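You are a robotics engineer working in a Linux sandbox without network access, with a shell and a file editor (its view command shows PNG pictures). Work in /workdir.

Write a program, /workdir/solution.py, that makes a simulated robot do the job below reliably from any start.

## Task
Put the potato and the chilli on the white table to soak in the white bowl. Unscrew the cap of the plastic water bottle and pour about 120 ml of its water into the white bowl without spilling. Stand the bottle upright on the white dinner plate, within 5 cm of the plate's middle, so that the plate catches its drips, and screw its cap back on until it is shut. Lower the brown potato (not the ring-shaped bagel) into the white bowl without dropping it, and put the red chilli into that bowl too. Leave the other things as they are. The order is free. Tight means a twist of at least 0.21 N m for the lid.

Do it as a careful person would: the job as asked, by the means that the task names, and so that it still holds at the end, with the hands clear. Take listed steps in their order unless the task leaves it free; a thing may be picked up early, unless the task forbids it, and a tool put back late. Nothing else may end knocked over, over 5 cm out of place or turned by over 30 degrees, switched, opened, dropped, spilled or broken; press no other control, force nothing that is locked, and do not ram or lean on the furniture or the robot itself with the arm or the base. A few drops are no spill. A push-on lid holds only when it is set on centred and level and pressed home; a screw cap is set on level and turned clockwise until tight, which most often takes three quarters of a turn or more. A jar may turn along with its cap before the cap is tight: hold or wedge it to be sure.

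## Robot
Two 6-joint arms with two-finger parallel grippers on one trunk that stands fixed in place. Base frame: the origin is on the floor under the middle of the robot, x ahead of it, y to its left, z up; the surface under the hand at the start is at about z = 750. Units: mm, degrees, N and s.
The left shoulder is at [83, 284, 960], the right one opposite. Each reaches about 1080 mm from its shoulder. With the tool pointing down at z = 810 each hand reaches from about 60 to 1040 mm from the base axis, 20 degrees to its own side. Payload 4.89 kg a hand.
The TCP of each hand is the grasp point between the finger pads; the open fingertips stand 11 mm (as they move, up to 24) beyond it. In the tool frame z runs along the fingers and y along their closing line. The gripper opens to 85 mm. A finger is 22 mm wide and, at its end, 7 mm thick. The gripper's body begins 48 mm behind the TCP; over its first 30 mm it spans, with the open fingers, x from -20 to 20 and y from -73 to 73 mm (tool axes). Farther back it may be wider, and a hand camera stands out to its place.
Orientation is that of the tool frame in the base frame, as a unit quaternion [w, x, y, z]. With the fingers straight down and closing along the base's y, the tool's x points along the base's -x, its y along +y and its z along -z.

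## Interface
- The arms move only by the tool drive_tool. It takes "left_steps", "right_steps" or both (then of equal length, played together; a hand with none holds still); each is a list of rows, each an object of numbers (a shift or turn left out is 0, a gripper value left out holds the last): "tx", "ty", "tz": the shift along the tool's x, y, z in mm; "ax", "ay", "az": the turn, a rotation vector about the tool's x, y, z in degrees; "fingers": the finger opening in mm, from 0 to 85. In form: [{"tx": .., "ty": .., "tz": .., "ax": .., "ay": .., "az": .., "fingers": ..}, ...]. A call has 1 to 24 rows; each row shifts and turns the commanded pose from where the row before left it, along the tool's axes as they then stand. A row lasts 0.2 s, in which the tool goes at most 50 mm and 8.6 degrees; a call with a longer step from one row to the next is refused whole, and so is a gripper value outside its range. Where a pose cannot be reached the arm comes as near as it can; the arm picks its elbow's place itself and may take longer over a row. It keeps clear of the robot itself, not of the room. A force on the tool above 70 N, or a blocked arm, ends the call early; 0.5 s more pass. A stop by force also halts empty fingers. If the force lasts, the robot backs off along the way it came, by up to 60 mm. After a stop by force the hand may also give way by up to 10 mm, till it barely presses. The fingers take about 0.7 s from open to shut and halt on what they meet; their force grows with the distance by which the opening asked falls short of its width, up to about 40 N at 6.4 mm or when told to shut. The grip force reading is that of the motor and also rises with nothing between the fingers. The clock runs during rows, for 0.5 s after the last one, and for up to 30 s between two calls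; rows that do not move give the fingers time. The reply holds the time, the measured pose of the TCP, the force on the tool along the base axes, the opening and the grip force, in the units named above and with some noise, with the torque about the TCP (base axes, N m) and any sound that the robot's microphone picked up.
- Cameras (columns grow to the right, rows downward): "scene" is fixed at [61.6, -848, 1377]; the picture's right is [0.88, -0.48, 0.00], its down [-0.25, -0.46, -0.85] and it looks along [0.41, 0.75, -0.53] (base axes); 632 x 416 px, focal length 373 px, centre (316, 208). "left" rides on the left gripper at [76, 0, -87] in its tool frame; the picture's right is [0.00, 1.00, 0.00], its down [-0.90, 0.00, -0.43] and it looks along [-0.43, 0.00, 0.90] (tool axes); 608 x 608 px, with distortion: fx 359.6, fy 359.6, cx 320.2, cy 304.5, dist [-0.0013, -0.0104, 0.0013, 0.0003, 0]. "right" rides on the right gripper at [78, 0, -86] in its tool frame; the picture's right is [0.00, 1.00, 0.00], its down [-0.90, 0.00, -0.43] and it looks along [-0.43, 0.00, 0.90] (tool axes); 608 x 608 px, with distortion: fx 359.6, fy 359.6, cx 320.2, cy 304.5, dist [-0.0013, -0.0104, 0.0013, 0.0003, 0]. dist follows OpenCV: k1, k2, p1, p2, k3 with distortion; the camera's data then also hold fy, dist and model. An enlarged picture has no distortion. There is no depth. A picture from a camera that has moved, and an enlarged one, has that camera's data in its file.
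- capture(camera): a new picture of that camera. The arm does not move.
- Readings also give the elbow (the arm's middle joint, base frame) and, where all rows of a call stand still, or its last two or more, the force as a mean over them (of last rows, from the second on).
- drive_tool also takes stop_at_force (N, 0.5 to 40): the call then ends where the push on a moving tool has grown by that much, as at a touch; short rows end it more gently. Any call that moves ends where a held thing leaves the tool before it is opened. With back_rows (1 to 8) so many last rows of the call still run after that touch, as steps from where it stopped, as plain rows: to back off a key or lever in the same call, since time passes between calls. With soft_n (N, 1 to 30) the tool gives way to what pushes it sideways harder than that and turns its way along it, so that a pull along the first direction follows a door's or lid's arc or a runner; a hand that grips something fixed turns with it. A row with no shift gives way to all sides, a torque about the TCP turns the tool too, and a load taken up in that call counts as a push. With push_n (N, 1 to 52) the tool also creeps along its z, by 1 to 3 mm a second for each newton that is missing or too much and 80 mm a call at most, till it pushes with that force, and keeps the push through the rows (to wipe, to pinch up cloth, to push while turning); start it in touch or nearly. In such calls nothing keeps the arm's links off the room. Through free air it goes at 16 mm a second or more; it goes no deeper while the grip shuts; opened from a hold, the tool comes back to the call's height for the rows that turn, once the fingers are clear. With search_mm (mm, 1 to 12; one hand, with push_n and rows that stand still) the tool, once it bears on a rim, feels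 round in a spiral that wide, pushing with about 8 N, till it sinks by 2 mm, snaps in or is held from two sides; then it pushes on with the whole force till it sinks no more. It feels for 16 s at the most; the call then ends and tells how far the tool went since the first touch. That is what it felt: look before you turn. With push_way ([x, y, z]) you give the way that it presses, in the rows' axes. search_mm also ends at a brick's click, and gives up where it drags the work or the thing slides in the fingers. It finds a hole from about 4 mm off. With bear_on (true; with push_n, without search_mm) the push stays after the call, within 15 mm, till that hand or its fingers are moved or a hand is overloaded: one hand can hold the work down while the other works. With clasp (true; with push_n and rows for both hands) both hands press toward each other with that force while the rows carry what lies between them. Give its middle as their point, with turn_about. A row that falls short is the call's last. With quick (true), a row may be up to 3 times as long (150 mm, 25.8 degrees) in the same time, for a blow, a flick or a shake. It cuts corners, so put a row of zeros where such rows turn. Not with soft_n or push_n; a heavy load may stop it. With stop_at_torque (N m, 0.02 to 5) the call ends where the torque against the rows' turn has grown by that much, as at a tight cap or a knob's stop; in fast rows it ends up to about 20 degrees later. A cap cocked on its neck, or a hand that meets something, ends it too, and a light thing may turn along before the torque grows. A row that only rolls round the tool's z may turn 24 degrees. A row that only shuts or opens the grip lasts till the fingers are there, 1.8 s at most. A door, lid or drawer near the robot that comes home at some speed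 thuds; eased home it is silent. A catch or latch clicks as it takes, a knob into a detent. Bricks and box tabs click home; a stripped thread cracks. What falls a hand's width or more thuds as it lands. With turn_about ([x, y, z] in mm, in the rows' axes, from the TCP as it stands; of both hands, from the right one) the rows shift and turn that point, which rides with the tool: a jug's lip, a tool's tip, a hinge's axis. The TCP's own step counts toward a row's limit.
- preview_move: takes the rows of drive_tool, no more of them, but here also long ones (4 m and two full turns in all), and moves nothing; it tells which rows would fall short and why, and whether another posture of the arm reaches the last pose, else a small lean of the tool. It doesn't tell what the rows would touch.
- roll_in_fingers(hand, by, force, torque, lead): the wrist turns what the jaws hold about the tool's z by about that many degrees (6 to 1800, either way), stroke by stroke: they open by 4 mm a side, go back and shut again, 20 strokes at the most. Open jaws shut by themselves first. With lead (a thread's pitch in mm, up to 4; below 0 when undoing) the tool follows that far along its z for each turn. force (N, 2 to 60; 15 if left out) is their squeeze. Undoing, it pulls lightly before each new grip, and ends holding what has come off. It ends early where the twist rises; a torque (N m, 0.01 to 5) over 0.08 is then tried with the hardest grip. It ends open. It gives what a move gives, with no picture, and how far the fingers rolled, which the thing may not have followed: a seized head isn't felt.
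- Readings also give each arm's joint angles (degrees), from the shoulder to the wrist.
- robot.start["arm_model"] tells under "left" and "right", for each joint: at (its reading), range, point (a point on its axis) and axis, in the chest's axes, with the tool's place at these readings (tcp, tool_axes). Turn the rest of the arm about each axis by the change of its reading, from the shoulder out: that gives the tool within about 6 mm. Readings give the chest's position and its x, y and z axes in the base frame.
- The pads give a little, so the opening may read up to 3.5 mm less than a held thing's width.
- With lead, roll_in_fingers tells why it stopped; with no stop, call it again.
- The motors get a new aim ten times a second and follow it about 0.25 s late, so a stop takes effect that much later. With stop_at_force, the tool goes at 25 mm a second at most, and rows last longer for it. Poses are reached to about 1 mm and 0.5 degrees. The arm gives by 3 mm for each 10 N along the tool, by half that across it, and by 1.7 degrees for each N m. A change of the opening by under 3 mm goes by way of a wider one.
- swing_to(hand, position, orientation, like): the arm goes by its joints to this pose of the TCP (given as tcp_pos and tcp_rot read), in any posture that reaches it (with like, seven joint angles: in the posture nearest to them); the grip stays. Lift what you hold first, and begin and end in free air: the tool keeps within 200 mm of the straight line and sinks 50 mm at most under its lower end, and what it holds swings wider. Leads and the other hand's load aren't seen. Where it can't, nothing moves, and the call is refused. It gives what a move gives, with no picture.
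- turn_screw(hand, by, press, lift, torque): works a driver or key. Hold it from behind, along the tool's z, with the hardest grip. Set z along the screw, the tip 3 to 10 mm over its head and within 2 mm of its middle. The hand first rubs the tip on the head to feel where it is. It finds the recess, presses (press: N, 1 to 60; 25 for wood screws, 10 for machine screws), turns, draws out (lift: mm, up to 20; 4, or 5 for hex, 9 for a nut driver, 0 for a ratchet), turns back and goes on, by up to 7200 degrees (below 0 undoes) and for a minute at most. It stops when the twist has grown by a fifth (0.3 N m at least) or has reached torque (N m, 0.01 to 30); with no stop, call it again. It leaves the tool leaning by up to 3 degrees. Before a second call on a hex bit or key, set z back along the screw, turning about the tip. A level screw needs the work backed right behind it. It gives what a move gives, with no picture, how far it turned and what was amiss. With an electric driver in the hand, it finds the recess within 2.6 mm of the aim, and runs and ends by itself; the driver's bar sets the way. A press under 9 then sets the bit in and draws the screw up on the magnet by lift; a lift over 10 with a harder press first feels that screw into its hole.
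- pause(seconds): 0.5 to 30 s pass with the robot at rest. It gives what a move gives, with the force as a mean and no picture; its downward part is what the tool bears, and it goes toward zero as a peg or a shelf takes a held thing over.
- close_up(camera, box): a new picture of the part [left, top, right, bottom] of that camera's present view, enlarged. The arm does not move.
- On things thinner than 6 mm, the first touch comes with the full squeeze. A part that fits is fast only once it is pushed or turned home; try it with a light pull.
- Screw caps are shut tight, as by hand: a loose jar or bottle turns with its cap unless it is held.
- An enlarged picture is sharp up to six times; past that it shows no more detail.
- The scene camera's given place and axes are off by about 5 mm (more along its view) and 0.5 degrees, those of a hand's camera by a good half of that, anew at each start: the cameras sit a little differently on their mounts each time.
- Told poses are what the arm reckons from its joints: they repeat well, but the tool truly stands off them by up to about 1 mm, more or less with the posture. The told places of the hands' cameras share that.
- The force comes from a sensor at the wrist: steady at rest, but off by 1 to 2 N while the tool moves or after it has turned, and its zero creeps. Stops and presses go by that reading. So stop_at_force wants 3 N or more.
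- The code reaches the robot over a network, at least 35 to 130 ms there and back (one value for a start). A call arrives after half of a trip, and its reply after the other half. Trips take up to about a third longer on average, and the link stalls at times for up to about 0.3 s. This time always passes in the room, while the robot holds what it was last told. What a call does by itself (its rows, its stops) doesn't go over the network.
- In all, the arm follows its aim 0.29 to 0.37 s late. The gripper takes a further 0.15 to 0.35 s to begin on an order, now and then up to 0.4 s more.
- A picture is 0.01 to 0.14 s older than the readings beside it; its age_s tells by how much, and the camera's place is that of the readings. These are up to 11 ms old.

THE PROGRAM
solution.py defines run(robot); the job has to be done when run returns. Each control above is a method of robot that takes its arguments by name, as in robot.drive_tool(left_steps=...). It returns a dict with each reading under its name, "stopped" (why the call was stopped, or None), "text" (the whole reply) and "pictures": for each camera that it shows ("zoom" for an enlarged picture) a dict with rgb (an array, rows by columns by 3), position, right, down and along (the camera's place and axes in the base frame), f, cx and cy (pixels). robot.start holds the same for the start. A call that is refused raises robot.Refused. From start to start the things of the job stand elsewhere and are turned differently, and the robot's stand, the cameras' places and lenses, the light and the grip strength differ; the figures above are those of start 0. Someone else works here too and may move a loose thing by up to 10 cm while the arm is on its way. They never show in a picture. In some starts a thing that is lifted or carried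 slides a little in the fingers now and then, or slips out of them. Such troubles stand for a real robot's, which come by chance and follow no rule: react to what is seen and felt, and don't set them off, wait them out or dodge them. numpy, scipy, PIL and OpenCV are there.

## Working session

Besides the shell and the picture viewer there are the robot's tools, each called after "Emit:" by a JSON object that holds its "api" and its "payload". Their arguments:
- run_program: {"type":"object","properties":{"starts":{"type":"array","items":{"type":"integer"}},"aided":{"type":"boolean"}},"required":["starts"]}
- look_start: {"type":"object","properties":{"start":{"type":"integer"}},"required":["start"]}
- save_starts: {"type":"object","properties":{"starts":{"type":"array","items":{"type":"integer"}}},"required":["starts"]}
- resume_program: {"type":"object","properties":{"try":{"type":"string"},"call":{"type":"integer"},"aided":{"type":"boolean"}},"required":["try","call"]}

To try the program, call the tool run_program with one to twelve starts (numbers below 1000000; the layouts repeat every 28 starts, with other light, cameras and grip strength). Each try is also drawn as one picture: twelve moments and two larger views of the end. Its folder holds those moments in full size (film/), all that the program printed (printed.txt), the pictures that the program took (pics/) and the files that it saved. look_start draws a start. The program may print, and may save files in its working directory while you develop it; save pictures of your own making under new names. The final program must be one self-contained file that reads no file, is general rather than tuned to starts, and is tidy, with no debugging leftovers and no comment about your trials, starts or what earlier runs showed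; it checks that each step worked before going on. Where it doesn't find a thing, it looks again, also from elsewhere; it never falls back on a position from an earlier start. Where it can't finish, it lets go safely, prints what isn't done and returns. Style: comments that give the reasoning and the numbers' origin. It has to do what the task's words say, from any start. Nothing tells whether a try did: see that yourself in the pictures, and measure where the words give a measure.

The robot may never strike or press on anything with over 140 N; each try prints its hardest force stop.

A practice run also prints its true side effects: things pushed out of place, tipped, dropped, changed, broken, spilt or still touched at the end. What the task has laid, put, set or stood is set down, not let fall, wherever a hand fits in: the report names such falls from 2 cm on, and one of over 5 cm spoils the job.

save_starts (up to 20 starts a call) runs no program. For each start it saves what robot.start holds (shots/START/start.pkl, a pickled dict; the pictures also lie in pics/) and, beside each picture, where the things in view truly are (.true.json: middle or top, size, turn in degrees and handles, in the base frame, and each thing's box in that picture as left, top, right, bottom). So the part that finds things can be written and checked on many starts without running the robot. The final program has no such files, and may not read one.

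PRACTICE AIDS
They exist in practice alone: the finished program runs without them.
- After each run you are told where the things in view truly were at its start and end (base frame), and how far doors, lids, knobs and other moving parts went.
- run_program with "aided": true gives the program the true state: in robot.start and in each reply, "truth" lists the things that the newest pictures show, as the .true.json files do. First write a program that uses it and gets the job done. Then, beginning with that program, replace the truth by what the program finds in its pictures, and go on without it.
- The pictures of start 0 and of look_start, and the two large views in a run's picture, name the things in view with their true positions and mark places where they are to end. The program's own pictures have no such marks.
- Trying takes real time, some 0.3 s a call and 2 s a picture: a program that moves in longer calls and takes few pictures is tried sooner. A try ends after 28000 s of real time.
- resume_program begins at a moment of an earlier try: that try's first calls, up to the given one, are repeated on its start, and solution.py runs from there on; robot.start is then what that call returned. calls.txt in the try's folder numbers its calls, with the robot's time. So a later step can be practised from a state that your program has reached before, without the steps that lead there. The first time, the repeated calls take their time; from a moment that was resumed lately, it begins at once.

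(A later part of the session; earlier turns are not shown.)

```bash
cd /workdir/dev && cat src/3_* src/4_*
```

```text
# ---------------------------------------------------------------------------------------------
# Seeing
# ---------------------------------------------------------------------------------------------
Sighting = namedtuple("Sighting", "place score footprint", defaults=(None,))


class Grid:
    """Level cells over a part of the table."""

    def __init__(self, low, high, cell):
        self.cell = cell
        self.places = np.stack(np.meshgrid(np.arange(low[0], high[0], cell),
                                           np.arange(low[1], high[1], cell), indexing="ij"), -1)

    @classmethod
    def around(cls, place, reach, cell):
        return cls(np.subtract(place[:2], reach), np.add(place[:2], reach), cell)

    @classmethod
    def workspace(cls, cell):
        """All that lies ahead of the robot within reach of a hand or its wrist."""
        return cls((80.0, -950.0), (1250.0, 950.0), cell)

    def at(self, height):
        return np.dstack([self.places, np.full(self.places.shape[:2], TABLE + height)])


class Photo:
    """A picture of a hand's camera, with that hand's pose and opening when it was taken."""

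    def __init__(self, picture, pose, opening, mount_error=(0.0, 0.0, 0.0), in_the_way=()):
        self.rgb = np.asarray(picture["rgb"])
        self.pose, self.opening, self.in_the_way = pose, opening, in_the_way
        self.axes = np.array([picture["right"], picture["down"], picture["along"]], float)
        self.origin = picture["position"] + np.asarray(mount_error) @ self.axes
        self.focal = picture["f"]
        self.centre = np.array([picture["cx"], picture["cy"]])
        self.distortion = np.asarray(picture.get("dist", np.zeros(5)), float)

    def bend(self, flat):
        """The lens's distortion (OpenCV's model) of points on the plane at unit depth."""
        k1, k2, p1, p2, k3 = self.distortion
        x, y = np.clip(flat[..., 0], -1.2, 1.2), np.clip(flat[..., 1], -1.2, 1.2)
        r2 = x * x + y * y
        radial = r2 * (k1 + r2 * (k2 + r2 * k3))
        return np.stack([x * radial + 2 * p1 * x * y + p2 * (r2 + 2 * x * x),
                         y * radial + 2 * p2 * x * y + p1 * (r2 + 2 * y * y)], -1)

    def pixels(self, points):
        local = (points - self.origin) @ self.axes.T
        flat = local[..., :2] / np.maximum(local[..., 2:], 1e-3)
        return np.clip(self.centre + self.focal * (flat + self.bend(flat)), -1e4, 1e4)

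    def rays(self, pixels):
        flat = (pixels - self.centre) / self.focal
        return (flat - self.bend(flat)) @ self.axes[:2] + self.axes[2]

    def on_level(self, pixels, height):
        rays = self.rays(pixels)
        return self.origin + rays * (TABLE + height - self.origin[2]) / rays[..., 2:]

    def sample(self, points, *layers):
        """The values of per-pixel layers where a sheet of points appears; 0 outside."""
        where = self.pixels(points).astype(np.float32)
        return [cv2.remap(layer.astype(np.float32), where, None, cv2.INTER_LINEAR)
                for layer in layers]

    def covered_by(self, balls):
        """The pixels that these balls cover."""
        mask = np.zeros(self.rgb.shape[:2], np.uint8)
        for ball in balls:
            way = ball[:3] - self.origin
            if way @ self.axes[2] > ball[3] + 10:
                across = np.linalg.svd(way[None])[2][1:]
                outline = self.pixels(ball[:3] + ball[3] * circle(16)[:, :2] @ across)
                cv2.fillConvexPoly(mask, np.round(outline).astype(np.int32), 1)
        return mask > 0

    @cached_property
    def clear(self):
        """The pixels that the robot and what it holds do not hide."""
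        hand = placed(hand_balls(round(self.opening)), self.pose) + (0, 0, 0, 3)
        mask = ~self.covered_by([*hand, *self.in_the_way])
        mask[int(self.centre[1] + 0.55 * self.focal):] = False       # the palm, 29 degrees down
        mask[:2] = mask[:, :2] = mask[:, -2:] = False
        return mask

    @cached_property
    def colour(self):
        """RGB without the camera's colour cast, the white table being about 1."""
        smooth = cv2.GaussianBlur(self.rgb.astype(np.float32), (0, 0), 0.8)
        some = smooth[self.clear][::11]
        top, mean = some.max(1), some.mean(1)
        white = max(np.percentile(mean, 80), 1.0)
        # Table, crockery, walls and floor are all neutral; burnt-out pixels have lost the cast.
        neutral = (top < 248) & (mean > 0.55 * white) & (np.ptp(some, axis=1) < 0.25 * top)
        cast = np.median(some[neutral] / mean[neutral, None], 0) if neutral.sum() > 50 else 1.0
        return (np.minimum(smooth / cast, 255 / np.max(cast)) / white).astype(np.float32)

    @cached_property
    def hsv(self):
        return cv2.split(cv2.cvtColor(self.colour, cv2.COLOR_RGB2HSV))

    def tinted(self, hue, spread, saturation, value=0.15):
        h, s, v = self.hsv
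        return (abs((h - hue + 180) % 360 - 180) < spread) & (s > saturation) & (v > value)

    @cached_property
    def masks(self):
        """The pixels that have the colour of each thing (hues: 222, 36 and 358 degrees)."""
        blue = self.tinted(222, 16, 0.22, 0.1)
        return {"bottle": blue, "cap": blue,
                "potato": self.tinted(35, 13, 0.26), "chilli": self.tinted(356, 16, 0.27)}


def disc(radius):
    size = 2 * max(int(round(radius)), 1) + 1
    return cv2.getStructuringElement(cv2.MORPH_ELLIPSE, (size, size))


def grown(mask, radius):
    return cv2.dilate(mask.astype(np.uint8), disc(radius)) > 0


def depth_inside(mask):
    """For each cell of a mask, how many cells it lies from the mask's edge."""
    return cv2.distanceTransform(mask.astype(np.uint8), cv2.DIST_L2, 5)


def mount_error(photos):
    """How far a hand's camera truly sits from its told place, along the camera's axes.

    The open fingertips are at known places in the tool frame, so where they appear tells where
    the camera is. The brightest of several pictures shows them against the white table.
    """
    photo = photos[0]
    bright = np.max([p.rgb.max(2) for p in photos], axis=0).astype(np.float32)
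    bright = cv2.GaussianBlur(bright, (0, 0), 1.0)
    steps = np.arange(-28, 28.1, 0.25)                               # 9 mm: thrice the usual error
    shifts = np.stack(np.meshgrid(steps, steps), -1)
    half = photo.opening / 2
    corners = np.array([(11, half + 7.6, 0), (10, half + 7.6, 9.3), (10, half, 9.3),
                        (-9, half, 10.8), (-11, half, 7), (-11, half, -4)])
    equations, seen = [], []
    for sign in (-1, 1):
        points = photo.pose.point + (corners * (1, sign, 1)) @ photo.pose.axes.T
        outline = photo.pixels(points)
        contrast = np.zeros(shifts.shape[:2])
        for start, end in zip(outline, outline[1:]):
            along = (end - start) / np.linalg.norm(end - start)
            outward = sign * np.array([-along[1], along[0]])
            for pixel in np.linspace(start, end, int(np.linalg.norm(end - start) / 3) + 2)[1:-1]:
                for way in (-1, 1):
                    where = (shifts + pixel + way * outward).astype(np.float32)
                    contrast += way * cv2.remap(bright, where, None, cv2.INTER_CUBIC)
        x, y, depth = photo.axes @ (points[2:4].mean(0) - photo.origin)
        equations += [(-1, 0, x / depth), (0, -1, y / depth)]
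        seen += list(shifts.reshape(-1, 2)[contrast.argmax()] * depth / photo.focal)
    return np.linalg.lstsq(np.array(equations), np.array(seen), rcond=None)[0]


def rim_scores(photo, grid, radius, height, deep, enough):
    """For each cell, how well the picture shows a white dish's rim round it: 1 at best.

    White on white leaves only faint edges, so an edge counts by its direction, hardly by its
    strength. A rim is brighter than the shadow round it and than the inside of a deep dish.
    A rim counts in full if at least the share enough of it is in view.
    """
    grey, clear = photo.sample(grid.at(height), photo.colour.mean(2), photo.clear)
    clear = ~grown(clear < 0.99, 3)
    slope = (ndimage.gaussian_filter(grey, 0.8, order=(1, 0))
             + 1j * ndimage.gaussian_filter(grey, 0.8, order=(0, 1)))
    edges = (clear & (grey > 0.4)) * slope / np.hypot(abs(slope), 0.012)    # 0.012: above the grain
    span = np.arange(-int(radius / grid.cell) - 5, int(radius / grid.cell) + 6) * grid.cell
    inward = span[:, None] + 1j * span[None, :]

    def round_circle(values, size, power):
        ring = np.exp(-0.5 * ((abs(inward) - size) / 1.5) ** 2)
        kernel = ring / ring.sum() * np.exp(-1j * power * np.angle(inward))
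        return fftconvolve(values, kernel, "same").real

    # As complex numbers, the squares of edges keep their line and lose their sign.
    score = (round_circle(edges ** 2, radius, 2) + 2 * round_circle(edges, radius + 0.5, 1)) / 3
    if deep:
        score = 0.75 * score - 0.5 * round_circle(edges, radius - 4, 1)
    return score / np.maximum(round_circle(clear, radius, 0), enough)


def find_rim(photos, grid, name, expected):
    """The middle of the bowl or the plate, or None. Where it is expected, less of its rim will do."""
    enough = 0.75 if expected is None else np.interp(
        np.linalg.norm(grid.places - expected, axis=2), (15, 40), (0.4, 0.75))
    score = np.max([rim_scores(photo, grid, *RIMS[name], name == "bowl", enough)
                    for photo in photos], axis=0)
    best = np.unravel_index(score.argmax(), score.shape)
    if score[best] < 0.35:                                           # shadows and other things stay below
        return None
    near = np.linalg.norm(grid.places - grid.places[best], axis=2) < 6
    weight = np.maximum(score[near] - 0.7 * score[best], 0)
    return Sighting(weight @ grid.places[near] / weight.sum(), float(score[best]))


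def blobs(photo, grid, name, height, core):
    """The wholly visible patches of a thing's colour, as they would lie at that height.

    Patches that touch are parted where they are narrower than twice core. Each is given as its
    cells' places, its greatest thickness and the share of it that is holes.
    """
    mask, clear = photo.sample(grid.at(height), photo.masks[name], photo.clear)
    hidden = grown(clear < 0.5, 1)
    mask = (mask > 0.5) & (clear >= 0.5)
    filled = ndimage.binary_fill_holes(
        cv2.morphologyEx(mask.astype(np.uint8), cv2.MORPH_CLOSE, disc(2 / grid.cell)))
    depth = depth_inside(filled) * grid.cell
    labels, count = ndimage.label(depth > core, np.ones((3, 3)))
    if not count:
        return
    distance, nearest = ndimage.distance_transform_edt(labels == 0, return_indices=True)
    labels = labels[tuple(nearest)] * (filled & (distance * grid.cell < 1.3 * core + 2))
    for label in range(1, count + 1):
        cells = labels == label
        if (cells & hidden).sum() * grid.cell < 8:
            yield grid.places[cells], 2 * depth[cells].max(), 1 - mask[cells].mean()


def long_axis(footprint):
    """The level unit vector along which a patch is longest."""
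    return np.linalg.eigh(np.cov(footprint.T))[1][:, 1]


def from_above(footprint, photo, radius):
    """A round thing's footprint without the stretch that a slanting view adds to it."""
    middle = footprint.mean(0)
    # The slant adds this vector's square to the footprint's covariance.
    added = radius / 2 * (middle - photo.origin[:2]) / (photo.origin[2] - TABLE - radius)
    weights = np.linalg.solve(np.cov(footprint.T), added)
    shrink = 1 / (1 + np.sqrt(max(1 - added @ weights, 0)))
    return footprint - shrink * np.outer((footprint - middle) @ weights, added)


def likeness(*misfits):
    """1 for a perfect match; each misfit is given in units of its tolerance."""
    return float(np.exp(-0.5 * np.sum(np.square(misfits))))


def sightings(photo, grid, name):
    """All that looks like the bottle's blue top, the lying cap, the potato or the chilli.

    Size and shape tell them from things of the same colour: the bagel is over 100 mm wide and
    has a hole, the apple is thick, the carrot long, the roll of tape a thin ring.
    """
    height, core = {"bottle": (CAP_TOP - 6, 10), "cap": (CAP_TALL - 4, 10),
                    "potato": (24, 21), "chilli": (9, 1)}[name]
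    found = []
    for footprint, thickness, holes in blobs(photo, grid, name, height, core):
        if len(footprint) < 20:
            continue
        if name == "potato":
            footprint = from_above(footprint, photo, height)
        x, y = long_axis(footprint)
        length, width = np.ptp(footprint @ [[x, -y], [y, x]], axis=0)
        if name in ("bottle", "cap"):
            score = likeness((thickness - 33) / 5, (length - 38) / 10)
        elif name == "potato":
            score = likeness((width - 58) / 6, (length - 85) / 7, holes / 0.03)
        else:
            score = likeness((thickness - 18) / 5, (length - 86) / 15)
        if score > 0.1:
            found.append(Sighting(footprint.mean(0), score, footprint))
    return found


def find_by_colour(photos, grid, name):
    """The sighting that most pictures agree on, from the one that looks down on it best."""
    found = [(photo, sighting) for photo in photos for sighting in sightings(photo, grid, name)]
    if not found:
        return None

    def support(sighting):
        return sum(s.score for _, s in found if apart(s.place, sighting.place) < 25)

    best = max((sighting for _, sighting in found), key=support)
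    _, chosen = min(((p, s) for p, s in found if apart(s.place, best.place) < 25),
                    key=lambda ps: apart(ps[0].origin, ps[1].place) - 500 * ps[1].score)
    return chosen._replace(score=support(best))


def find_in_bowl(photos, bowl, name):
    """What shows of the potato or the chilli within the bowl's rim, or None."""
    grid = Grid.around(bowl, BOWL_RADIUS, 1.0)
    points = grid.at(WATER_LINE)
    best = np.zeros((0, 2))
    for photo in photos:
        at_rim = photo.on_level(photo.pixels(points), BOWL_HEIGHT)[..., :2]
        inside = np.max([np.linalg.norm(each - bowl, axis=2) for each in (grid.places, at_rim)], 0) < 68
        footprint = grid.places[inside & (photo.sample(points, photo.masks[name] & photo.clear)[0] > 0.5)]
        best = max(best, footprint, key=len)
    share = len(best) / (0.75 * SIZES[name][0] * SIZES[name][1])     # the other thing may hide much of it
    return Sighting(best.mean(0), share, best) if share > 0.15 else None


def find_cap_top(photo, near, height):
    """The middle of the cap, whose top is at that height, seen from close above, or None.

    The outline's far half is that of the cap's top alone; its side and the ring show below it.
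    """
    grid = Grid.around(near, 130, 0.5)
    for footprint, thickness, _ in blobs(photo, grid, "cap", height - 1, 10):
        if abs(thickness - 2 * CAP_RADIUS) < 5:
            away = bearing(footprint.mean(0) - photo.origin[:2])
            ways = np.array([heading(away + angle)[:2] for angle in range(-90, 91, 10)])
            reach = (footprint @ ways.T).max(0)
            radius = (reach[0] + reach[-1]) / 2
            if abs(radius - CAP_RADIUS) < 2.5:
                return np.linalg.lstsq(ways, reach - radius, rcond=None)[0]
    return None


def blue_bands(photo):
    """The pixels of each whole blue patch; patches that barely touch are also given singly."""
    blue = photo.masks["cap"].astype(np.uint8)
    for radius in (2, 5, 8):
        _, labels, stats, _ = cv2.connectedComponentsWithStats(
            cv2.morphologyEx(blue, cv2.MORPH_OPEN, disc(radius)), connectivity=4)
        for label in np.flatnonzero((stats[:, cv2.CC_STAT_TOP] > 0) & (stats[:, cv2.CC_STAT_WIDTH] > 30)):
            yield np.argwhere(labels == label)[:, ::-1]


def find_ring(photo):
    """The middle of the bottle's seal ring in the tool frame, seen from the side, or None.

    A blue band's edges give its bearing and its distance. The ring is the band that then comes
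    out 4 mm tall and near its height; the cap is 13 mm tall, and the label is far lower.
    """
    camera = (photo.origin - photo.pose.point) @ photo.pose.axes
    best, best_score = None, 0.03
    for pixels in blue_bands(photo):
        rays = photo.rays(pixels) @ photo.pose.axes
        angles = np.arctan2(rays[:, 1], rays[:, 2])
        middle = (angles.min() + angles.max()) / 2
        distance = RING_RADIUS / np.sin(np.ptp(angles) / 2)
        to_front = distance * np.cos(angles - middle) - np.sqrt(
            np.maximum(RING_RADIUS ** 2 - (distance * np.sin(angles - middle)) ** 2, 0))
        heights = camera[0] + to_front * rays[:, 0] / np.hypot(rays[:, 1], rays[:, 2])
        low, height, high = np.percentile(heights, (25, 50, 75))
        for tall, over, trust in ((4.3, 0, 1), (13, 9.8, 0.3), (19, 7.5, 0.3)):  # ring, cap, or both
            score = trust * likeness(np.log(2 * (high - low) / tall) / 0.2,
                                     (height - over - RING_HEIGHT + GRIP_HEIGHT) / 15)
            if score > best_score:
                best_score = score
                best = np.array([height - over, camera[1] + distance * np.sin(middle),
                                 camera[2] + distance * np.cos(middle)])
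    return best


def find_cap_gap(photo, ring):
    """How many mm of bare neck show between the seal ring and the cap: 7 without a cap."""
    points = ring + np.stack(np.meshgrid(np.arange(0, 9, 0.1), np.arange(-5, 6), -RING_RADIUS), -1)[:, :, 0]
    blue, = photo.sample(photo.pose.point + points @ photo.pose.axes.T, photo.masks["cap"])
    return float(9 * (1 - blue.mean()))


def find_water_level(photo, bottle):
    """The height of the water in the upright bottle, whose foot and axes are given, or None.

    From above the surface is a teal disc. The label may hide its near side, so the far edge is
    sought: the level at which a circle has most teal just within it and least just beyond it.
    """
    red, green, blue = cv2.split(cv2.GaussianBlur(photo.colour, (0, 0), 1.0))
    teal = np.clip(np.minimum(2 * green - red - blue, blue - red) / (green + 0.05), 0, 0.08) / 0.08
    levels = np.arange(40.0, 175.0, 0.25)
    radii = np.interp(levels, *np.transpose(WATER_PROFILE))
    away = bearing(bottle.point - photo.origin)
    ways = np.array([heading(away + angle) for angle in range(-50, 51, 2)])
    middles = bottle.point + levels[:, None] * bottle.axes[:, 2]
    edge = middles[:, None] + radii[:, None, None] * ways
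    within = np.mean([photo.sample(edge - d * UP, teal)[0] for d in (0.5, 1.5, 2.5, 4)], (0, 2))
    beyond = np.mean([photo.sample(edge + d * UP, teal)[0] for d in (0.5, 1.5, 2.5, 4)], (0, 2))
    step = within - beyond
    return float(levels[step.argmax()]) if step.max() > 0.25 else None


def find_table(photos, grid):
    """Which cells lie on the table: the hull of the largest white patch."""
    white = np.any([photo.sample(grid.at(0), photo.colour.min(2) * photo.clear)[0] > 0.75
                    for photo in photos], axis=0)
    labels, count = ndimage.label(ndimage.binary_opening(white, iterations=2))
    if not count:
        return np.ones(white.shape, bool)
    largest = np.argwhere(labels == 1 + np.bincount(labels.ravel())[1:].argmax())
    hull = cv2.convexHull(largest[:, ::-1].astype(np.int32))
    return grown(cv2.fillConvexPoly(np.zeros(white.shape, np.uint8), hull, 1), 1)


def find_clutter(photos, places, known):
    """Points on the things over these places, other than the known ones (balls).

    A point may be solid if every picture shows something coloured or dark there. Seen from
    above that leaves too much, so a thing is also taken to be no taller than it is wide, and a
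    small one (fruit, dishes, tools: under 250 mm long) to be 85 mm tall at most.
    """
    heights = np.concatenate([np.arange(4, 90, 8), np.arange(100, 260, 15)])
    points = np.array([np.column_stack([places, np.full(len(places), TABLE + height)])
                       for height in heights])
    solid, carved = np.zeros((2, *points.shape[:2]), bool)
    for photo in photos:
        _, saturation, value = photo.hsv
        clear = photo.clear & ~photo.covered_by(known)
        thing = (saturation > 0.18) & (value > 0.6) | (saturation > 0.33) | (value < 0.3)
        thing = cv2.morphologyEx((thing & clear).astype(np.uint8), cv2.MORPH_CLOSE, disc(2)) > 0
        mm_per_pixel = (photo.origin[2] - TABLE) / photo.focal
        holes, _ = ndimage.label(~thing)
        thing |= clear & (np.bincount(holes.ravel()) * mm_per_pixel ** 2 < 2000)[holes]   # glints
        inside = depth_inside(thing)
        tallest = np.zeros(inside.shape, np.float32)
        for width in (4, 8, 14, 20, 28, 36, 46, 58, 72):
            radius = width / 2 / mm_per_pixel
            if inside.max() >= radius:
                tallest[depth_inside(inside < radius) <= radius + 1] = 1.2 * width
        _, labels, stats, _ = cv2.connectedComponentsWithStats((tallest > 50).astype(np.uint8))
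        large = stats[:, 2:4].max(1) * mm_per_pixel > 250
        tallest[large[labels] & (labels > 0)] = heights[-1]
        tallest, thing, clear = photo.sample(points, tallest, grown(thing, 1), clear)
        solid |= (clear > 0.5) & (heights[:, None] <= tallest)
        carved |= (clear > 0.5) & (thing < 0.5)
    solid &= ~carved
    solid[heights > 85] &= solid[heights < 40].any(0)                # what is tall stands on something
    return points[solid]


# ---------------------------------------------------------------------------------------------
# What is known of the table, and how much room it leaves
# ---------------------------------------------------------------------------------------------
def revolved(profile, spacing):
    """Points on the surface that a (radius, height) profile sweeps round the upright."""
    rings = [point for start, end in zip(profile, profile[1:])
             for point in np.linspace(start, end, int(apart(start, end) / spacing) + 2)]
    return np.concatenate([radius * circle(int(2 * np.pi * radius / spacing) + 1) + height * UP
                           for radius, height in rings])


SHAPES = {"bowl": revolved(BOWL_INSIDE + BOWL_OUTSIDE, 4), "plate": revolved(PLATE_TOP, 10),
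          "bottle": revolved([(radius, height) for height, radius in BOTTLE_PROFILE]
                             + [(CAP_RADIUS, CAP_TOP), (0, CAP_TOP)], 8)}
# The beam that the arms are bolted to and the pole between them, as the cameras show them.
STAND = np.array([(x, y, 800) for x in range(-60, 200, 20) for y in range(-560, 561, 20)]
                 + [(50, y, z) for y in (-30, 0, 30) for z in range(800, 1600, 20)], float)


def bottle_balls(foot, axis=UP):
    heights = np.array([24, 50, 75, 100, 125, 150, 170, 188, 204])
    return np.column_stack([foot + heights[:, None] * axis,
                            np.interp(heights, *np.transpose(BOTTLE_PROFILE)) + 2])


HELD_BOTTLE = bottle_balls(np.array([-GRIP_HEIGHT, 0, 0]), np.array([1.0, 0, 0]))   # tool frame


def vegetable_balls(name, footprint, floor=0.0):
    """Balls of the thing's thickness that fill its footprint."""
    radius = SIZES[name][2] / 2
    middle, along = footprint.mean(0), long_axis(footprint)
    across = np.array([-along[1], along[0]])
    lengthwise, crosswise = (footprint - middle) @ along, (footprint - middle) @ across
    balls = []
    for at in np.linspace(lengthwise.min() + radius, lengthwise.max() - radius, 9):
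        cut = crosswise[np.argsort(abs(lengthwise - at))[:max(len(footprint) // 20, 4)]]
        centre, spare = (cut.min() + cut.max()) / 2, np.ptp(cut) / 2 - radius
        for aside in ((centre - spare, centre + spare) if name == "potato" else (centre,)):
            balls.append((*above(middle + at * along + aside * across, floor + radius), radius))
    balls = np.array(balls)
    if name == "chilli":
        # Too thin for the footprint are the tip, which curls inward, and the stalk, which bends
        # outward from the thick end. That end is the one nearer to the footprint's middle.
        tip, thick = balls[[0, -1] if lengthwise.max() < -lengthwise.min() else [-1, 0], :3]
        onward = heading(bearing(thick - tip))
        inward = heading(bearing(tip + thick - 2 * balls[4, :3]))
        balls = np.vstack([balls]
                          + [(*tip - 5 * onward + out * inward, 3) for out in (10, 19)]
                          + [(*thick + out * (onward - 0.3 * inward), 3) for out in (16, 25)])
    return balls


def bowl_overlap(balls, bowl):
    """How far each ball must rise to come clear of the inside of the bowl (below 0: may sink)."""
    radii = np.arange(0.0, BOWL_RADIUS + 1)
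    heights = TABLE + np.interp(radii, *np.transpose(BOWL_INSIDE))
    out = np.linalg.norm(balls[:, :2] - bowl, axis=1)
    chord = balls[:, 3:] ** 2 - (out[:, None] - radii) ** 2
    return np.where(chord > 0, heights + np.sqrt(abs(chord)), -np.inf).max(1) - balls[:, 2]


def heap_overlap(balls, heap):
    """How far the balls must rise to come clear of a heap of balls under them."""
    level = np.linalg.norm(balls[:, None, :2] - heap[:, :2], axis=2)
    chord = (balls[:, 3:] + heap[:, 3]) ** 2 - level ** 2
    return np.max(np.where(chord > 0, heap[:, 2] + np.sqrt(abs(chord)) - balls[:, 2:3], -np.inf))


def water_volume(level, tilt=0.0, aside=0.0):
    """The ml in the bottle under a level surface.

    The surface passes the bottle's axis at that height, or that far aside of it on the low side.
    """
    heights = np.arange(WATER_PROFILE[0][0], MOUTH_HEIGHT, 0.25)
    radii = np.interp(heights, *np.transpose(WATER_PROFILE))
    fill = np.clip(((level - heights) / np.tan(np.radians(max(tilt, 0.1))) - aside) / radii, -1, 1)
    return 0.25e-3 * np.sum(radii ** 2 * (np.arccos(-fill) + fill * np.sqrt(1 - fill ** 2)))


def tilt_that_keeps(volume):
    """The tilt at which just that much water stays under the lip."""
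    tilts = np.arange(100.0, 30.0, -1.0)
    return float(np.interp(volume, [water_volume(MOUTH_HEIGHT, tilt, WATER_PROFILE[-1][1])
                                    for tilt in tilts], tilts))


def tilt_that_pours(volume, amount, rate, hold):
    """The tilt that pours that amount, if reached at rate (degrees/s) and held for hold seconds.

    Beyond the tilt that keeps the water, its skin holds back the first 0.86 degrees (under 2 mm
    of head); then each degree more sends 7.8 ml/s through a mouth of this size.
    """
    volumes = np.linspace(volume - 2 * amount - 20, volume, 8)
    keeping = [tilt_that_keeps(each) for each in volumes]
    tilts = keeping[-1] + np.arange(0, 25, 0.25)
    ends, left = (tilts - tilts[0]) / rate + hold, np.full(len(tilts), volume)
    for time in np.arange(0, ends[-1], 0.05):
        over = np.minimum(tilts[0] + rate * time, tilts) - np.interp(left, volumes, keeping)
        left -= 0.05 * 7.8 * np.maximum(over - 0.86, 0) * (time < ends)
    return float(np.interp(amount, volume - left, tilts))


class Table:
    """Where the things were last seen."""

    def __init__(self):
        self.places = {}                   # by name; a thing in a hand has none
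        self.balls = {}                    # the shapes of the potato and the chilli
        self.clutter = np.zeros((0, 3))
        self.cells = np.zeros((0, 2))      # places that are on the table top
        self.trees = {}

    def put(self, name, place, balls=None):
        if name == "bowl" and name in self.places:                   # what lies in it goes with it
            shift = place[:2] - self.places[name]
            for inside in filter(self.in_bowl, self.balls):
                self.put(inside, self.places[inside] + shift, self.balls[inside] + (*shift, 0, 0))
        self.places[name] = np.array(place[:2], float)
        if balls is not None:
            self.balls[name] = balls
        self.trees.clear()

    def remove(self, name):
        self.places.pop(name, None)
        self.balls.pop(name, None)
        self.trees.clear()

    def set_clutter(self, points):
        self.clutter = points
        self.trees.clear()

    def floor(self, place):
        """The height of what a thing at that place stands on."""
        for name, radius, profile in (("bowl", BOWL_RADIUS, BOWL_INSIDE),
                                      ("plate", PLATE_RADIUS, PLATE_TOP)):
            if name in self.places and apart(place, self.places[name]) < 0.85 * radius:
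                return float(np.interp(apart(place, self.places[name]), *np.transpose(profile)))
        return 0.0

    def in_bowl(self, name):
        return name in self.places and apart(self.places[name], self.places["bowl"]) < 60

    def known_balls(self):
        """Balls round the things that are not clutter, with a margin for their shadows."""
        balls = [ball + (0, 0, 0, 7) for shape in self.balls.values() for ball in shape]
        if "bottle" in self.places:
            place = self.places["bottle"]
            balls += list(bottle_balls(above(place, self.floor(place))) + (0, 0, 0, 9))
        return balls

    def room(self, balls, without=()):
        """The least distance of the balls from the things on the table and the robot's stand."""
        if without not in self.trees:
            points = [STAND, self.clutter]
            points += [SHAPES[name] + above(place, self.floor(place) if name == "bottle" else 0)
                       for name, place in self.places.items()
                       if name in SHAPES and name not in without]
            self.trees[without] = cKDTree(np.concatenate(points))
        # Nothing farther off than 150 mm matters, and the search is much quicker for it.
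        distances, _ = self.trees[without].query(balls[:, :3], distance_upper_bound=150)
        return min([np.min(np.minimum(distances, 150) - balls[:, 3])]
                   + [gap(balls, shape) for name, shape in self.balls.items() if name not in without])
```

```bash
cd /workdir/dev && cat src/5_* src/6_*
```

```text
# ---------------------------------------------------------------------------------------------
# Moving
# ---------------------------------------------------------------------------------------------
Posture = namedtuple("Posture", "pose joints")
NOTHING = np.zeros((0, 4))


def posture(side, pose, wrist):
    """The pose with its joint angles, if it is clear of their ends and of the wrist's singularity."""
    joints = solve_joints(side, pose, wrist)
    if joints is None or joint_room(joints) < 6 or abs(joints[4]) < 14:
        return None
    return Posture(pose, joints)


def wrist_of(joints):
    return 1 if joints[4] > 0 else -1


def between(a, b, share):
    """The pose that share of the straight way from a to b."""
    twist = Rotation.from_matrix(a.axes.T @ b.axes).as_rotvec()
    return Pose(a.point + share * (b.point - a.point),
                a.axes @ Rotation.from_rotvec(share * twist).as_matrix())


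def paced(poses, step, spin):
    """The way through the poses, cut into rows of at most step mm and spin degrees."""
    efforts = [max(np.linalg.norm(b.point - a.point) / step, angle_between(a.axes, b.axes) / spin, 1e-6)
               for a, b in zip(poses, poses[1:])]
    marks = np.concatenate([[0], np.cumsum(efforts)])
    # Half a row at each end eases the start and the stop.
    shares = np.array([0.5] + [1.0] * int(marks[-1]) + [0.5])
    places = np.interp(np.cumsum(shares) / shares.sum() * marks[-1], marks, np.arange(len(poses)))
    legs = np.minimum(places.astype(int), len(poses) - 2)
    return [between(poses[leg], poses[leg + 1], place - leg) for leg, place in zip(legs, places)]


def rows_through(poses):
    """drive_tool's rows from the first pose through the others."""
    return [dict(zip(("tx", "ty", "tz", "ax", "ay", "az"), map(float, [
        *(b.point - a.point) @ a.axes,
        *Rotation.from_matrix(a.axes.T @ b.axes).as_rotvec(degrees=True)])))
        for a, b in zip(poses, poses[1:])]


class Link:
    """The robot, and its latest readings."""

    def __init__(self, robot):
        self.robot, self.readings = robot, dict(robot.start)

    def call(self, control, **arguments):
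        try:
            reply = getattr(self.robot, control)(**arguments)
        except self.robot.Refused as refusal:
            raise NotAllowed(f"{control} was refused: {refusal}") from refusal
        self.readings.update(reply)
        return reply


class Arm:
    """One arm with its hand and camera."""

    def __init__(self, link, side):
        self.link, self.side = link, side
        self.aim = self.pose               # rows go on from the commanded pose, not the measured one
        self.holds, self.load, self.held_width = None, NOTHING, OPEN
        self.mount_error = np.zeros(3)

    def reading(self, name):
        return self.link.readings[f"{self.side}_{name}"]

    @property
    def pose(self):
        w, x, y, z = self.reading("tcp_rot")
        return Pose(np.array(self.reading("tcp_pos"), float), Rotation.from_quat([x, y, z, w]).as_matrix())

    @property
    def joints(self):
        return np.delete(self.reading("joint angles"), 2)            # the third is always 0

    @property
    def width(self):
        return float(np.clip(self.reading("grip_width"), 0, OPEN + 1))

    @property
    def wrist(self):
        return wrist_of(self.joints)

    @property
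    def posture(self):
        return Posture(self.aim, self.joints)

    def effort(self, choice):
        """A choice's cost with that of getting to it."""
        return choice.cost + travel_cost(self.joints, choice.postures[0].joints)

    def drive(self, rows, **options):
        """Play rows whose end the robot decides, and go on from where the tool then is."""
        reply = self.link.call("drive_tool", **{f"{self.side}_steps": rows}, **options)
        self.aim = self.pose
        self.check_hold()
        return reply["stopped"]

    def check_hold(self):
        """A potato may roll in the fingers and be held yet; the bottle is not, once it narrows."""
        if self.holds and self.width < (0.88 if self.holds == "bottle" else 0.5) * self.held_width:
            name = self.holds
            self.take(None, NOTHING)
            raise Slipped(f"the {name} slipped out of the {self.side} hand")

    def roll(self, **arguments):
        reply = self.link.call("roll_in_fingers", hand=self.side, **arguments)
        self.aim = self.pose
        return reply

    def follow(self, poses, step=45.0, spin=8.0, fingers=None, **options):
        """Move through the poses; returns why the robot stopped early, or None."""
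        way = paced([self.aim, *poses], step, spin)
        for first in range(0, len(way), 24):
            part = way[first:first + 24]
            rows = rows_through([self.aim, *part])
            if fingers is not None and not first:
                rows[0]["fingers"] = float(fingers)
            stopped = self.drive(rows, **options)
            if stopped:
                return stopped
            if np.linalg.norm(self.pose.point - part[-1].point) < 6:
                self.aim = part[-1]
        return None

    def shift(self, by, **options):
        return self.follow([shifted(self.aim, by)], **options)

    def swing(self, goal):
        x, y, z, w = Rotation.from_matrix(goal.pose.axes).as_quat().tolist()
        reply = self.link.call("swing_to", hand=self.side, position=goal.pose.point.tolist(),
                               orientation=[w, x, y, z], like=np.insert(goal.joints, 2, 0).tolist())
        self.aim = self.pose if reply["stopped"] else goal.pose
        self.check_hold()
        return reply["stopped"]

    def grip(self, opening):
        """Shut or open the fingers to that opening; returns the opening that they reach."""
        self.link.call("drive_tool", **{f"{self.side}_steps": [{"fingers": float(min(opening, OPEN))}, {}]})
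        return self.width

    def take(self, name, balls):
        """Note what the hand holds: a name, and its balls in the tool frame."""
        self.holds, self.load, self.held_width = name, balls, self.width

    def let_go(self, opening=OPEN):
        self.take(None, NOTHING)
        self.grip(opening)


# ---------------------------------------------------------------------------------------------
# Planning: every choice of a grip or a way is the cheapest one that the arm reaches with room
# ---------------------------------------------------------------------------------------------
CARRY_HEIGHT = GRIP_HEIGHT + 115.0         # the bottle's foot passes 30 mm over the tallest dish
OVER_BOTTLE = CAP_TOP + 84.0               # a level hand reaches 63 mm under its TCP
STAND_OFF = 85.0                           # from here the holder's camera sees the whole bottle
CAP_GRIP = CAP_TOP + 10.0                  # the TCP's height with the fingertips at the cap's lower edge
CAP_HOVER = 85.0                           # from here the capper's camera sees the cap's top
CAP_WIND = 150.0                           # the last joint's angle before screwing: 315 degrees to go
VEGETABLE_HOVER = 130.0
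# The stream leaves the lip slowly and lands a little ahead of it, near the bowl's middle.
LIP_SHORT_OF_MIDDLE = 20.0

Choice = namedtuple("Choice", "cost postures detail", defaults=(None,))
Pour = namedtuple("Pour", "yaw way height")            # way: +1 tips the bottle to the tool's y


def cheapest(choices, key=lambda choice: choice.cost):
    return min(choices, key=key, default=None)


def travel_cost(joints_a, joints_b):
    return 0.15 * np.abs(joints_a - joints_b).max() + 25 * (wrist_of(joints_a) != wrist_of(joints_b))


def pour_pose(pour, bowl, tilt, mouth):
    """The holder's pose with the bottle tipped that far and its lip over the bowl."""
    level = pointing_level(pour.yaw)
    axes = level @ turn("z", pour.way * tilt)
    short = LIP_SHORT_OF_MIDDLE + np.clip(80 - tilt, 0, 20)          # keeps the lower knuckle off the rim
    lip = above(bowl, pour.height) - short * pour.way * level[:, 1]
    return Pose(lip - axes @ (mouth + (0, pour.way * MOUTH_RADIUS, 0)), axes)


def pour_lead_in(pour, bowl, tilt, mouth):
    """From upright at carrying height to that tilt. The hand tips first and sinks after, since
    the lower finger's knuckle swings over the bowl's rim on the way."""
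    end = pour_pose(pour, bowl, tilt, mouth)
    rise = TABLE + CARRY_HEIGHT - end.point[2]
    return [Pose(end.point + left * rise * UP, pointing_level(pour.yaw) @ turn("z", pour.way * share * tilt))
            for share, left in ((0, 1), (0.3, 1), (0.6, 0.7), (0.85, 0.35), (1, 0))]


class Planner:
    def __init__(self, table):
        self.table = table

    @staticmethod
    def body(side, joints, opening=OPEN, load=NOTHING):
        """Balls over an arm, its hand and its load, and how near these come to the arm's root."""
        pose, links = arm_chain(side, joints)
        hand = np.concatenate([hand_balls(round(opening)), load])
        root, forearm = link_balls(links[:3]), link_balls(links[3:5])
        outer = np.concatenate([placed(hand, pose), link_balls(links[5:])])
        folded = min(gap(outer, root), gap(placed(hand[hand[:, 2] > -150], pose), forearm))
        return np.concatenate([outer, forearm, root[root[:, 2] > SHOULDER[2] + 1]]), folded

    def rooms(self, side, postures, opening=OPEN, load=NOTHING, without=(), others=None):
        """The least room in these postures: to the arm itself, to the table and to the other arm."""
        least = np.full(3, np.inf)
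        for each in postures:
            balls, folded = self.body(side, each.joints, opening, load)
            large = balls[balls[:, 3] > 40]                          # fingers and loads may touch the table
            least = np.minimum(least, (
                folded + 10, min(self.table.room(balls, without), np.min(large[:, 2] - large[:, 3]) - TABLE),
                np.inf if others is None else gap(balls, others) - 15))
        return least

    def room(self, side, postures, **surroundings):
        return self.rooms(side, postures, **surroundings).min()

    def rate(self, side, poses, wrist, need, detail=None, **surroundings):
        """A Choice for going through these poses, or None without that much room."""
        postures = []
        for pose in poses:
            postures.append(posture(side, pose, wrist))
            if postures[-1] is None:
                return None
        room = self.room(side, postures, **surroundings)
        if room < need:
            return None
        strain = max(max(30 - joint_room(p.joints), 0) + max(40 - abs(p.joints[4]), 0) for p in postures)
        return Choice(2 * max(need + 20 - room, 0) + strain, postures, detail)

    def bottle_grips(self, side, wrist):
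        """Ways to come at the standing bottle from the side: high behind it, behind it, at it."""
        place = self.table.places["bottle"]
        for yaw in range(-180, 180, 10):
            at = Pose(above(place, self.table.floor(place) + GRIP_HEIGHT), pointing_level(yaw))
            behind = backed_off(at, STAND_OFF)
            poses = [shifted(behind, (OVER_BOTTLE - GRIP_HEIGHT) * UP), behind, between(behind, at, 0.5),
                     at, shifted(at, (CARRY_HEIGHT - GRIP_HEIGHT) * UP)]
            choice = self.rate(side, poses, wrist, 10, without=("bottle",))
            if choice:
                yield choice

    def bottle_stands(self, side, wrist, place):
        """Ways to stand the held bottle at a place: over it, and down."""
        for yaw in range(-180, 180, 10):
            poses = [Pose(above(place, height), pointing_level(yaw))
                     for height in (CARRY_HEIGHT, self.table.floor(place) + GRIP_HEIGHT)]
            choice = self.rate(side, poses + [backed_off(pose, STAND_OFF) for pose in poses[::-1]],
                               wrist, 10, without=("bottle",))
            if choice:
                yield choice

    def plate_stands(self, side, wrist):
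        """As bottle_stands, on the plate: off its middle only as far as the reach demands."""
        plate = self.table.places["plate"]
        inward = heading(bearing(shoulder(side)[:2] - plate))[:2]
        for off in (0, 15, 28):
            for choice in self.bottle_stands(side, wrist, plate + off * inward):
                yield choice._replace(cost=choice.cost + 0.8 * off)

    @staticmethod
    def cap_posture(side, point, roll):
        """The capper straight down at that point, with its last joint at that angle, counted
        anticlockwise from above."""
        for yaw in (0, 90):
            joints = solve_joints(side, Pose(point, pointing_down(yaw)), 1)
            if joints is not None:
                return posture(side, Pose(point, pointing_down(
                    yaw + roll + MIRROR[side][1, 1] * joints[5])), 1)
        return None

    def with_capper(self, side, stands):
        """Those of the stands at which the other hand can also work on the cap."""
        for stand in stands:
            down = stand.postures[1]
            cap = down.pose.point + (CAP_GRIP - GRIP_HEIGHT) * UP
            postures = [self.cap_posture(other(side), cap + rise * UP, roll) for rise, roll in
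                        ((CAP_HOVER, CAP_WIND), (0, 160), (0, 80), (0, 0), (0, -80), (0, -160))]
            if any(each is None for each in postures):
                continue
            room = self.room(other(side), postures, opening=50, without=("bottle",),
                             others=self.body(side, down.joints, 63)[0])
            if room > 10:
                stretch = max(35 - postures[0].joints[2], 0)
                yield stand._replace(cost=stand.cost + max(35 - room, 0) + stretch)

    def cap_stands(self, side, wrist, fallback):
        """Stands for the work on the cap: on the plate, or else on the table near fallback."""
        stands = list(self.with_capper(side, self.plate_stands(side, wrist)))
        cells = self.table.cells
        spots = sorted(cells[(np.round(cells / 8) % 10 == 0).all(1)], key=lambda c: apart(c, fallback))
        for spot in [fallback, *spots[:40]]:
            if stands:
                break
            well_on_table = np.sum(np.linalg.norm(cells - spot, axis=1) < 48) > 0.95 * np.pi * 6 ** 2
            free = self.table.room(bottle_balls(above(spot, 0)), ("bottle",))
            if spot is fallback and free > 5 or well_on_table and free > 25:
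                stands = [stand._replace(cost=stand.cost + 40 + 0.1 * apart(spot, fallback))
                          for stand in self.with_capper(side, self.bottle_stands(side, wrist, spot))]
        return stands

    def pours(self, side, wrist, mouth):
        """Ways to pour, each with the lip as low as the hand's room allows."""
        bowl = self.table.places["bowl"]
        for yaw, way in itertools.product(range(-180, 180, 15), (-1, 1)):
            for over_rim in (45, 60, 75, 90):
                pour = Pour(yaw, way, BOWL_HEIGHT + over_rim)
                poses = pour_lead_in(pour, bowl, 69, mouth) + [pour_pose(pour, bowl, 92, mouth)]
                choice = self.rate(side, poses, wrist, 12, pour, opening=63, load=HELD_BOTTLE,
                                   without=("bottle",))
                if choice:
                    yield choice._replace(cost=0.5 * choice.cost + over_rim - 45)
                    break

    def holder_plan(self, side, wrist):
        """The cheapest grip on the bottle for that hand, with all that follows counted in.

        The wrist stays bent the same way throughout, since turning it over would tip the bottle.
        """
        grips = list(self.bottle_grips(side, wrist))
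        if not (grips and any(self.plate_stands(side, wrist))):
            return None
        pours = list(self.pours(side, wrist, np.array([MOUTH_HEIGHT - GRIP_HEIGHT, 0, 0])))
        stands = pours and [stand._replace(cost=stand.cost + self.onward(stand, pours))
                            for stand in self.cap_stands(side, wrist, self.table.places["bottle"])]
        if not stands:
            return None
        return cheapest(grip._replace(cost=grip.cost + self.onward(grip, stands)) for grip in grips)

    @staticmethod
    def onward(choice, following):
        return min(each.cost + travel_cost(choice.postures[0].joints, each.postures[0].joints)
                   for each in following)

    def vegetable_grips(self, side, name):
        """Ways to take a lying thing across its length: over it, and at it.

        The hand leans only as far as its reach or the neighbours demand.
        """
        balls = self.table.balls[name]
        radius, floor = balls[0, 3], balls[0, 2] - balls[0, 3]
        if name == "potato":
            spots, width, openings = [(balls[:, :3].mean(0), balls[-2:].sum(0) - balls[:2].sum(0), 0)], 60, (OPEN, 74)
        else:                                                        # it is bent: take its way at the spot
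            spots = [(balls[k, :3], balls[k + 1] - balls[k - 1], 6 * abs(k - 4)) for k in range(2, 7)]
            width, openings = 15, (40, 28)
        shut = hand_balls(width)
        candidates = []
        for (spot, along, cost), half, skew, lean, bank in itertools.product(
                spots, (0, 180), (0, -15, 15), (0, -10, 10, -20, 20, -30, 30, -40, 40), (0, -10, 10, -20, 20)):
            axes = pointing_down(bearing(along) + half + skew, lean) @ turn("x", bank)
            # The pads meet the thing at its middle, 15 mm from their ends if the table allows.
            at = Pose(spot - (fingertip_reach(width) - min(15, radius - 2)) * axes[:, 2], axes)
            tips = placed(shut, at)
            at = shifted(at, max(floor + 2 - np.min(tips[:, 2] - tips[:, 3]), 0) * UP)
            if posture(side, at, 1):
                candidates.append((cost + 0.7 * abs(skew) + 0.6 * abs(lean) + 1.2 * abs(bank), at))
        best = np.inf
        for cost, at in sorted(candidates, key=lambda candidate: candidate[0]):
            if cost > best + 15:
                break
            for opening, tight in zip(openings, (0, 14)):
                choice = self.rate(side, [backed_off(at, VEGETABLE_HOVER), backed_off(at, 35), at], 1, -6,
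                                   opening, opening=opening, without=(name,))
                if choice:
                    best = min(best, choice.cost + cost + tight)
                    yield choice._replace(cost=choice.cost + cost + tight)

    def bowl_drops(self, side, load, opening, axes_at_grip):
        """Ways to lay the held thing into the bowl, as deep as it goes: far over it, over it, in it.

        The first thing is laid aside of the middle, to leave space for the second.
        """
        bowl = self.table.places["bowl"]
        heap = [self.table.balls[each] for each in self.table.balls if self.table.in_bowl(each)]
        hand = hand_balls(round(min(opening, OPEN))) + (0, 0, 0, 1)
        upright = Rotation.align_vectors([-UP], [axes_at_grip[:, 2]])[0].as_rotvec()
        shares = (0, 0.35, 0.7, 1) if np.linalg.norm(upright) > 0.05 else (0,)
        middle = load[:, :3].mean(0)
        for yaw, share in itertools.product(range(-180, 180, 20), shares):
            axes = turn("z", yaw) @ Rotation.from_rotvec(share * upright).as_matrix() @ axes_at_grip
            if not posture(side, Pose(above(bowl, 40), axes), 1):
                continue
            ahead, aside = heading(bearing(axes[:, 0])), heading(bearing(axes[:, 1]))
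            options = []
            for forth, off in itertools.product((-8, 0, 8), range(-36, 37, 3)):
                pose = Pose(above(bowl, 0) + forth * ahead + off * aside - axes @ middle, axes)
                thing, fingers = placed(load, pose), placed(hand, pose)
                rest = max(bowl_overlap(thing, bowl).max(), WATER_LINE - 5)
                stop = max([rest, bowl_overlap(fingers, bowl).max()]
                           + [heap_overlap(part, each) for each in heap for part in (thing, fingers)])
                cost = stop + 0.5 * (stop - rest) - (0 if heap else 0.9 * min(abs(off), 16))
                options.append((cost, shifted(pose, stop * UP)))
            cost, pose = min(options, key=lambda option: option[0])
            over = shifted(pose, BOWL_HEIGHT * UP)
            choice = self.rate(side, [backed_off(over, 85), over, pose], 1, 5,
                               opening=opening, without=("bowl", "chilli", "potato"))
            if choice:
                yield choice._replace(cost=choice.cost + 6 * cost)

    def loose_cap_grips(self, side, place):
        """Ways to take the cap from a place, or to lay it there: over it, and at it."""
        point = above(place, self.table.floor(place) + CAP_TALL + 1 + CAP_GRIP - CAP_TOP)
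        for yaw in range(0, 360, 30):
            at = Pose(point, pointing_down(yaw))
            choice = self.rate(side, [backed_off(at, CAP_HOVER), at], 1, -3, opening=45)
            if choice:
                yield choice

    def risk(self, pose, load):
        """The cost of waiting with a load where it would be lost if it fell."""
        over_table = np.sum(np.linalg.norm(self.table.cells - pose.point[:2], axis=1) < 48) > 100
        return 40 * (len(load) > 0 and (not over_table or apart(pose.point, self.table.places["bowl"]) < 110))

    def viewpoints(self, side, middle, radius, opening, load, others):
        """Postures from which the hand's camera sees a level circle, past the other arm."""
        rim = middle + radius * circle(12)
        for yaw, lean, distance in itertools.product(range(-150, 181, 30), (-10, 10, 25, 40), (400, 520, 640)):
            axes = pointing_down(yaw, lean)
            # 10 degrees ahead of the tool's z is the middle of the view that the fingers leave free.
            camera = middle - distance * pointing_down(yaw, lean + 10)[:, 2]
            choice = self.rate(side, [Pose(camera - axes @ (77, 0, -87), axes)], 1, 30,
                               opening=opening, load=load, others=others)
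            if choice:
                rays = (rim - camera) / np.linalg.norm(rim - camera, axis=1, keepdims=True)
                misses = np.linalg.norm(np.cross(rays[:, None], others[:, :3] - camera), axis=2)
                hidden = (misses < others[:, 3] + 5).any(1).mean()
                if hidden < 0.7:
                    yield choice._replace(cost=choice.cost + 80 * hidden + 0.03 * distance + 0.2 * lean
                                          + self.risk(choice.postures[0].pose, load))

    def parks(self, side, opening, load, others):
        """Postures in which a hand waits, out of the other arm's way."""
        for x, y, height in itertools.product((300, 450, 600), (-330, -480, -630), (400, 520)):
            point = MIRROR[side] @ above((x, y), height)
            choice = self.rate(side, [Pose(point, pointing_down(bearing(point - shoulder(side))))], 1, 40,
                               opening=opening, load=load, others=others)
            if choice:
                yield choice._replace(cost=choice.cost + self.risk(choice.postures[0].pose, load))

    def route(self, side, start, goal, **surroundings):
        """Postures from start to goal, in three legs (up, across, down), or None.

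        Across, the joints turn evenly: that keeps a level hand level and a bottle upright.
        """
        swings = wrist_of(start.joints) != wrist_of(goal.joints)
        # swing_to may sink by 50 mm and takes its own way, so it is made well over all things.
        heights = ((400 if "bottle" in self.table.places else 300, 480, 560) if swings
                   else (CARRY_HEIGHT, 300, 380, 480, 560))

        def free(leg):                     # an end may be close to things, but the leg must lead away
            return leg and all(self.rooms(side, leg, **surroundings)
                               >= np.minimum(15, self.rooms(side, leg[:1], **surroundings) - 5))

        best, best_room = None, 8.0
        for height in heights:
            up, down = self.rise(side, start, height), self.rise(side, goal, height)
            if not (free(up) and free(down)):
                continue
            count = int(np.abs(up[-1].joints - down[-1].joints).max() / 4) + 2
            across = [Posture(arm_chain(side, joints)[0], joints)
                      for joints in np.linspace(up[-1].joints, down[-1].joints, count)[1:-1]]
            room = self.room(side, across, **surroundings)
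            if room > best_room:
                best, best_room = (up, across, down[::-1]), room
            if room > (50 if swings else 25):
                break
        return best

    @staticmethod
    def rise(side, start, height):
        """Postures straight up to that height, drawing in where the arm would be stretched out."""
        postures = [start]
        inward = heading(bearing(shoulder(side) - start.pose.point))
        while postures[-1].pose.point[2] < TABLE + height - 1:
            last = postures[-1]
            lift = min(40.0, TABLE + height - last.pose.point[2]) * UP
            steps = (posture(side, shifted(last.pose, lift + draw * inward), wrist_of(start.joints))
                     for draw in (0, 15, 30, 50))
            postures.append(next((step for step in steps if step), None))
            if postures[-1] is None:
                return None
        return postures
```

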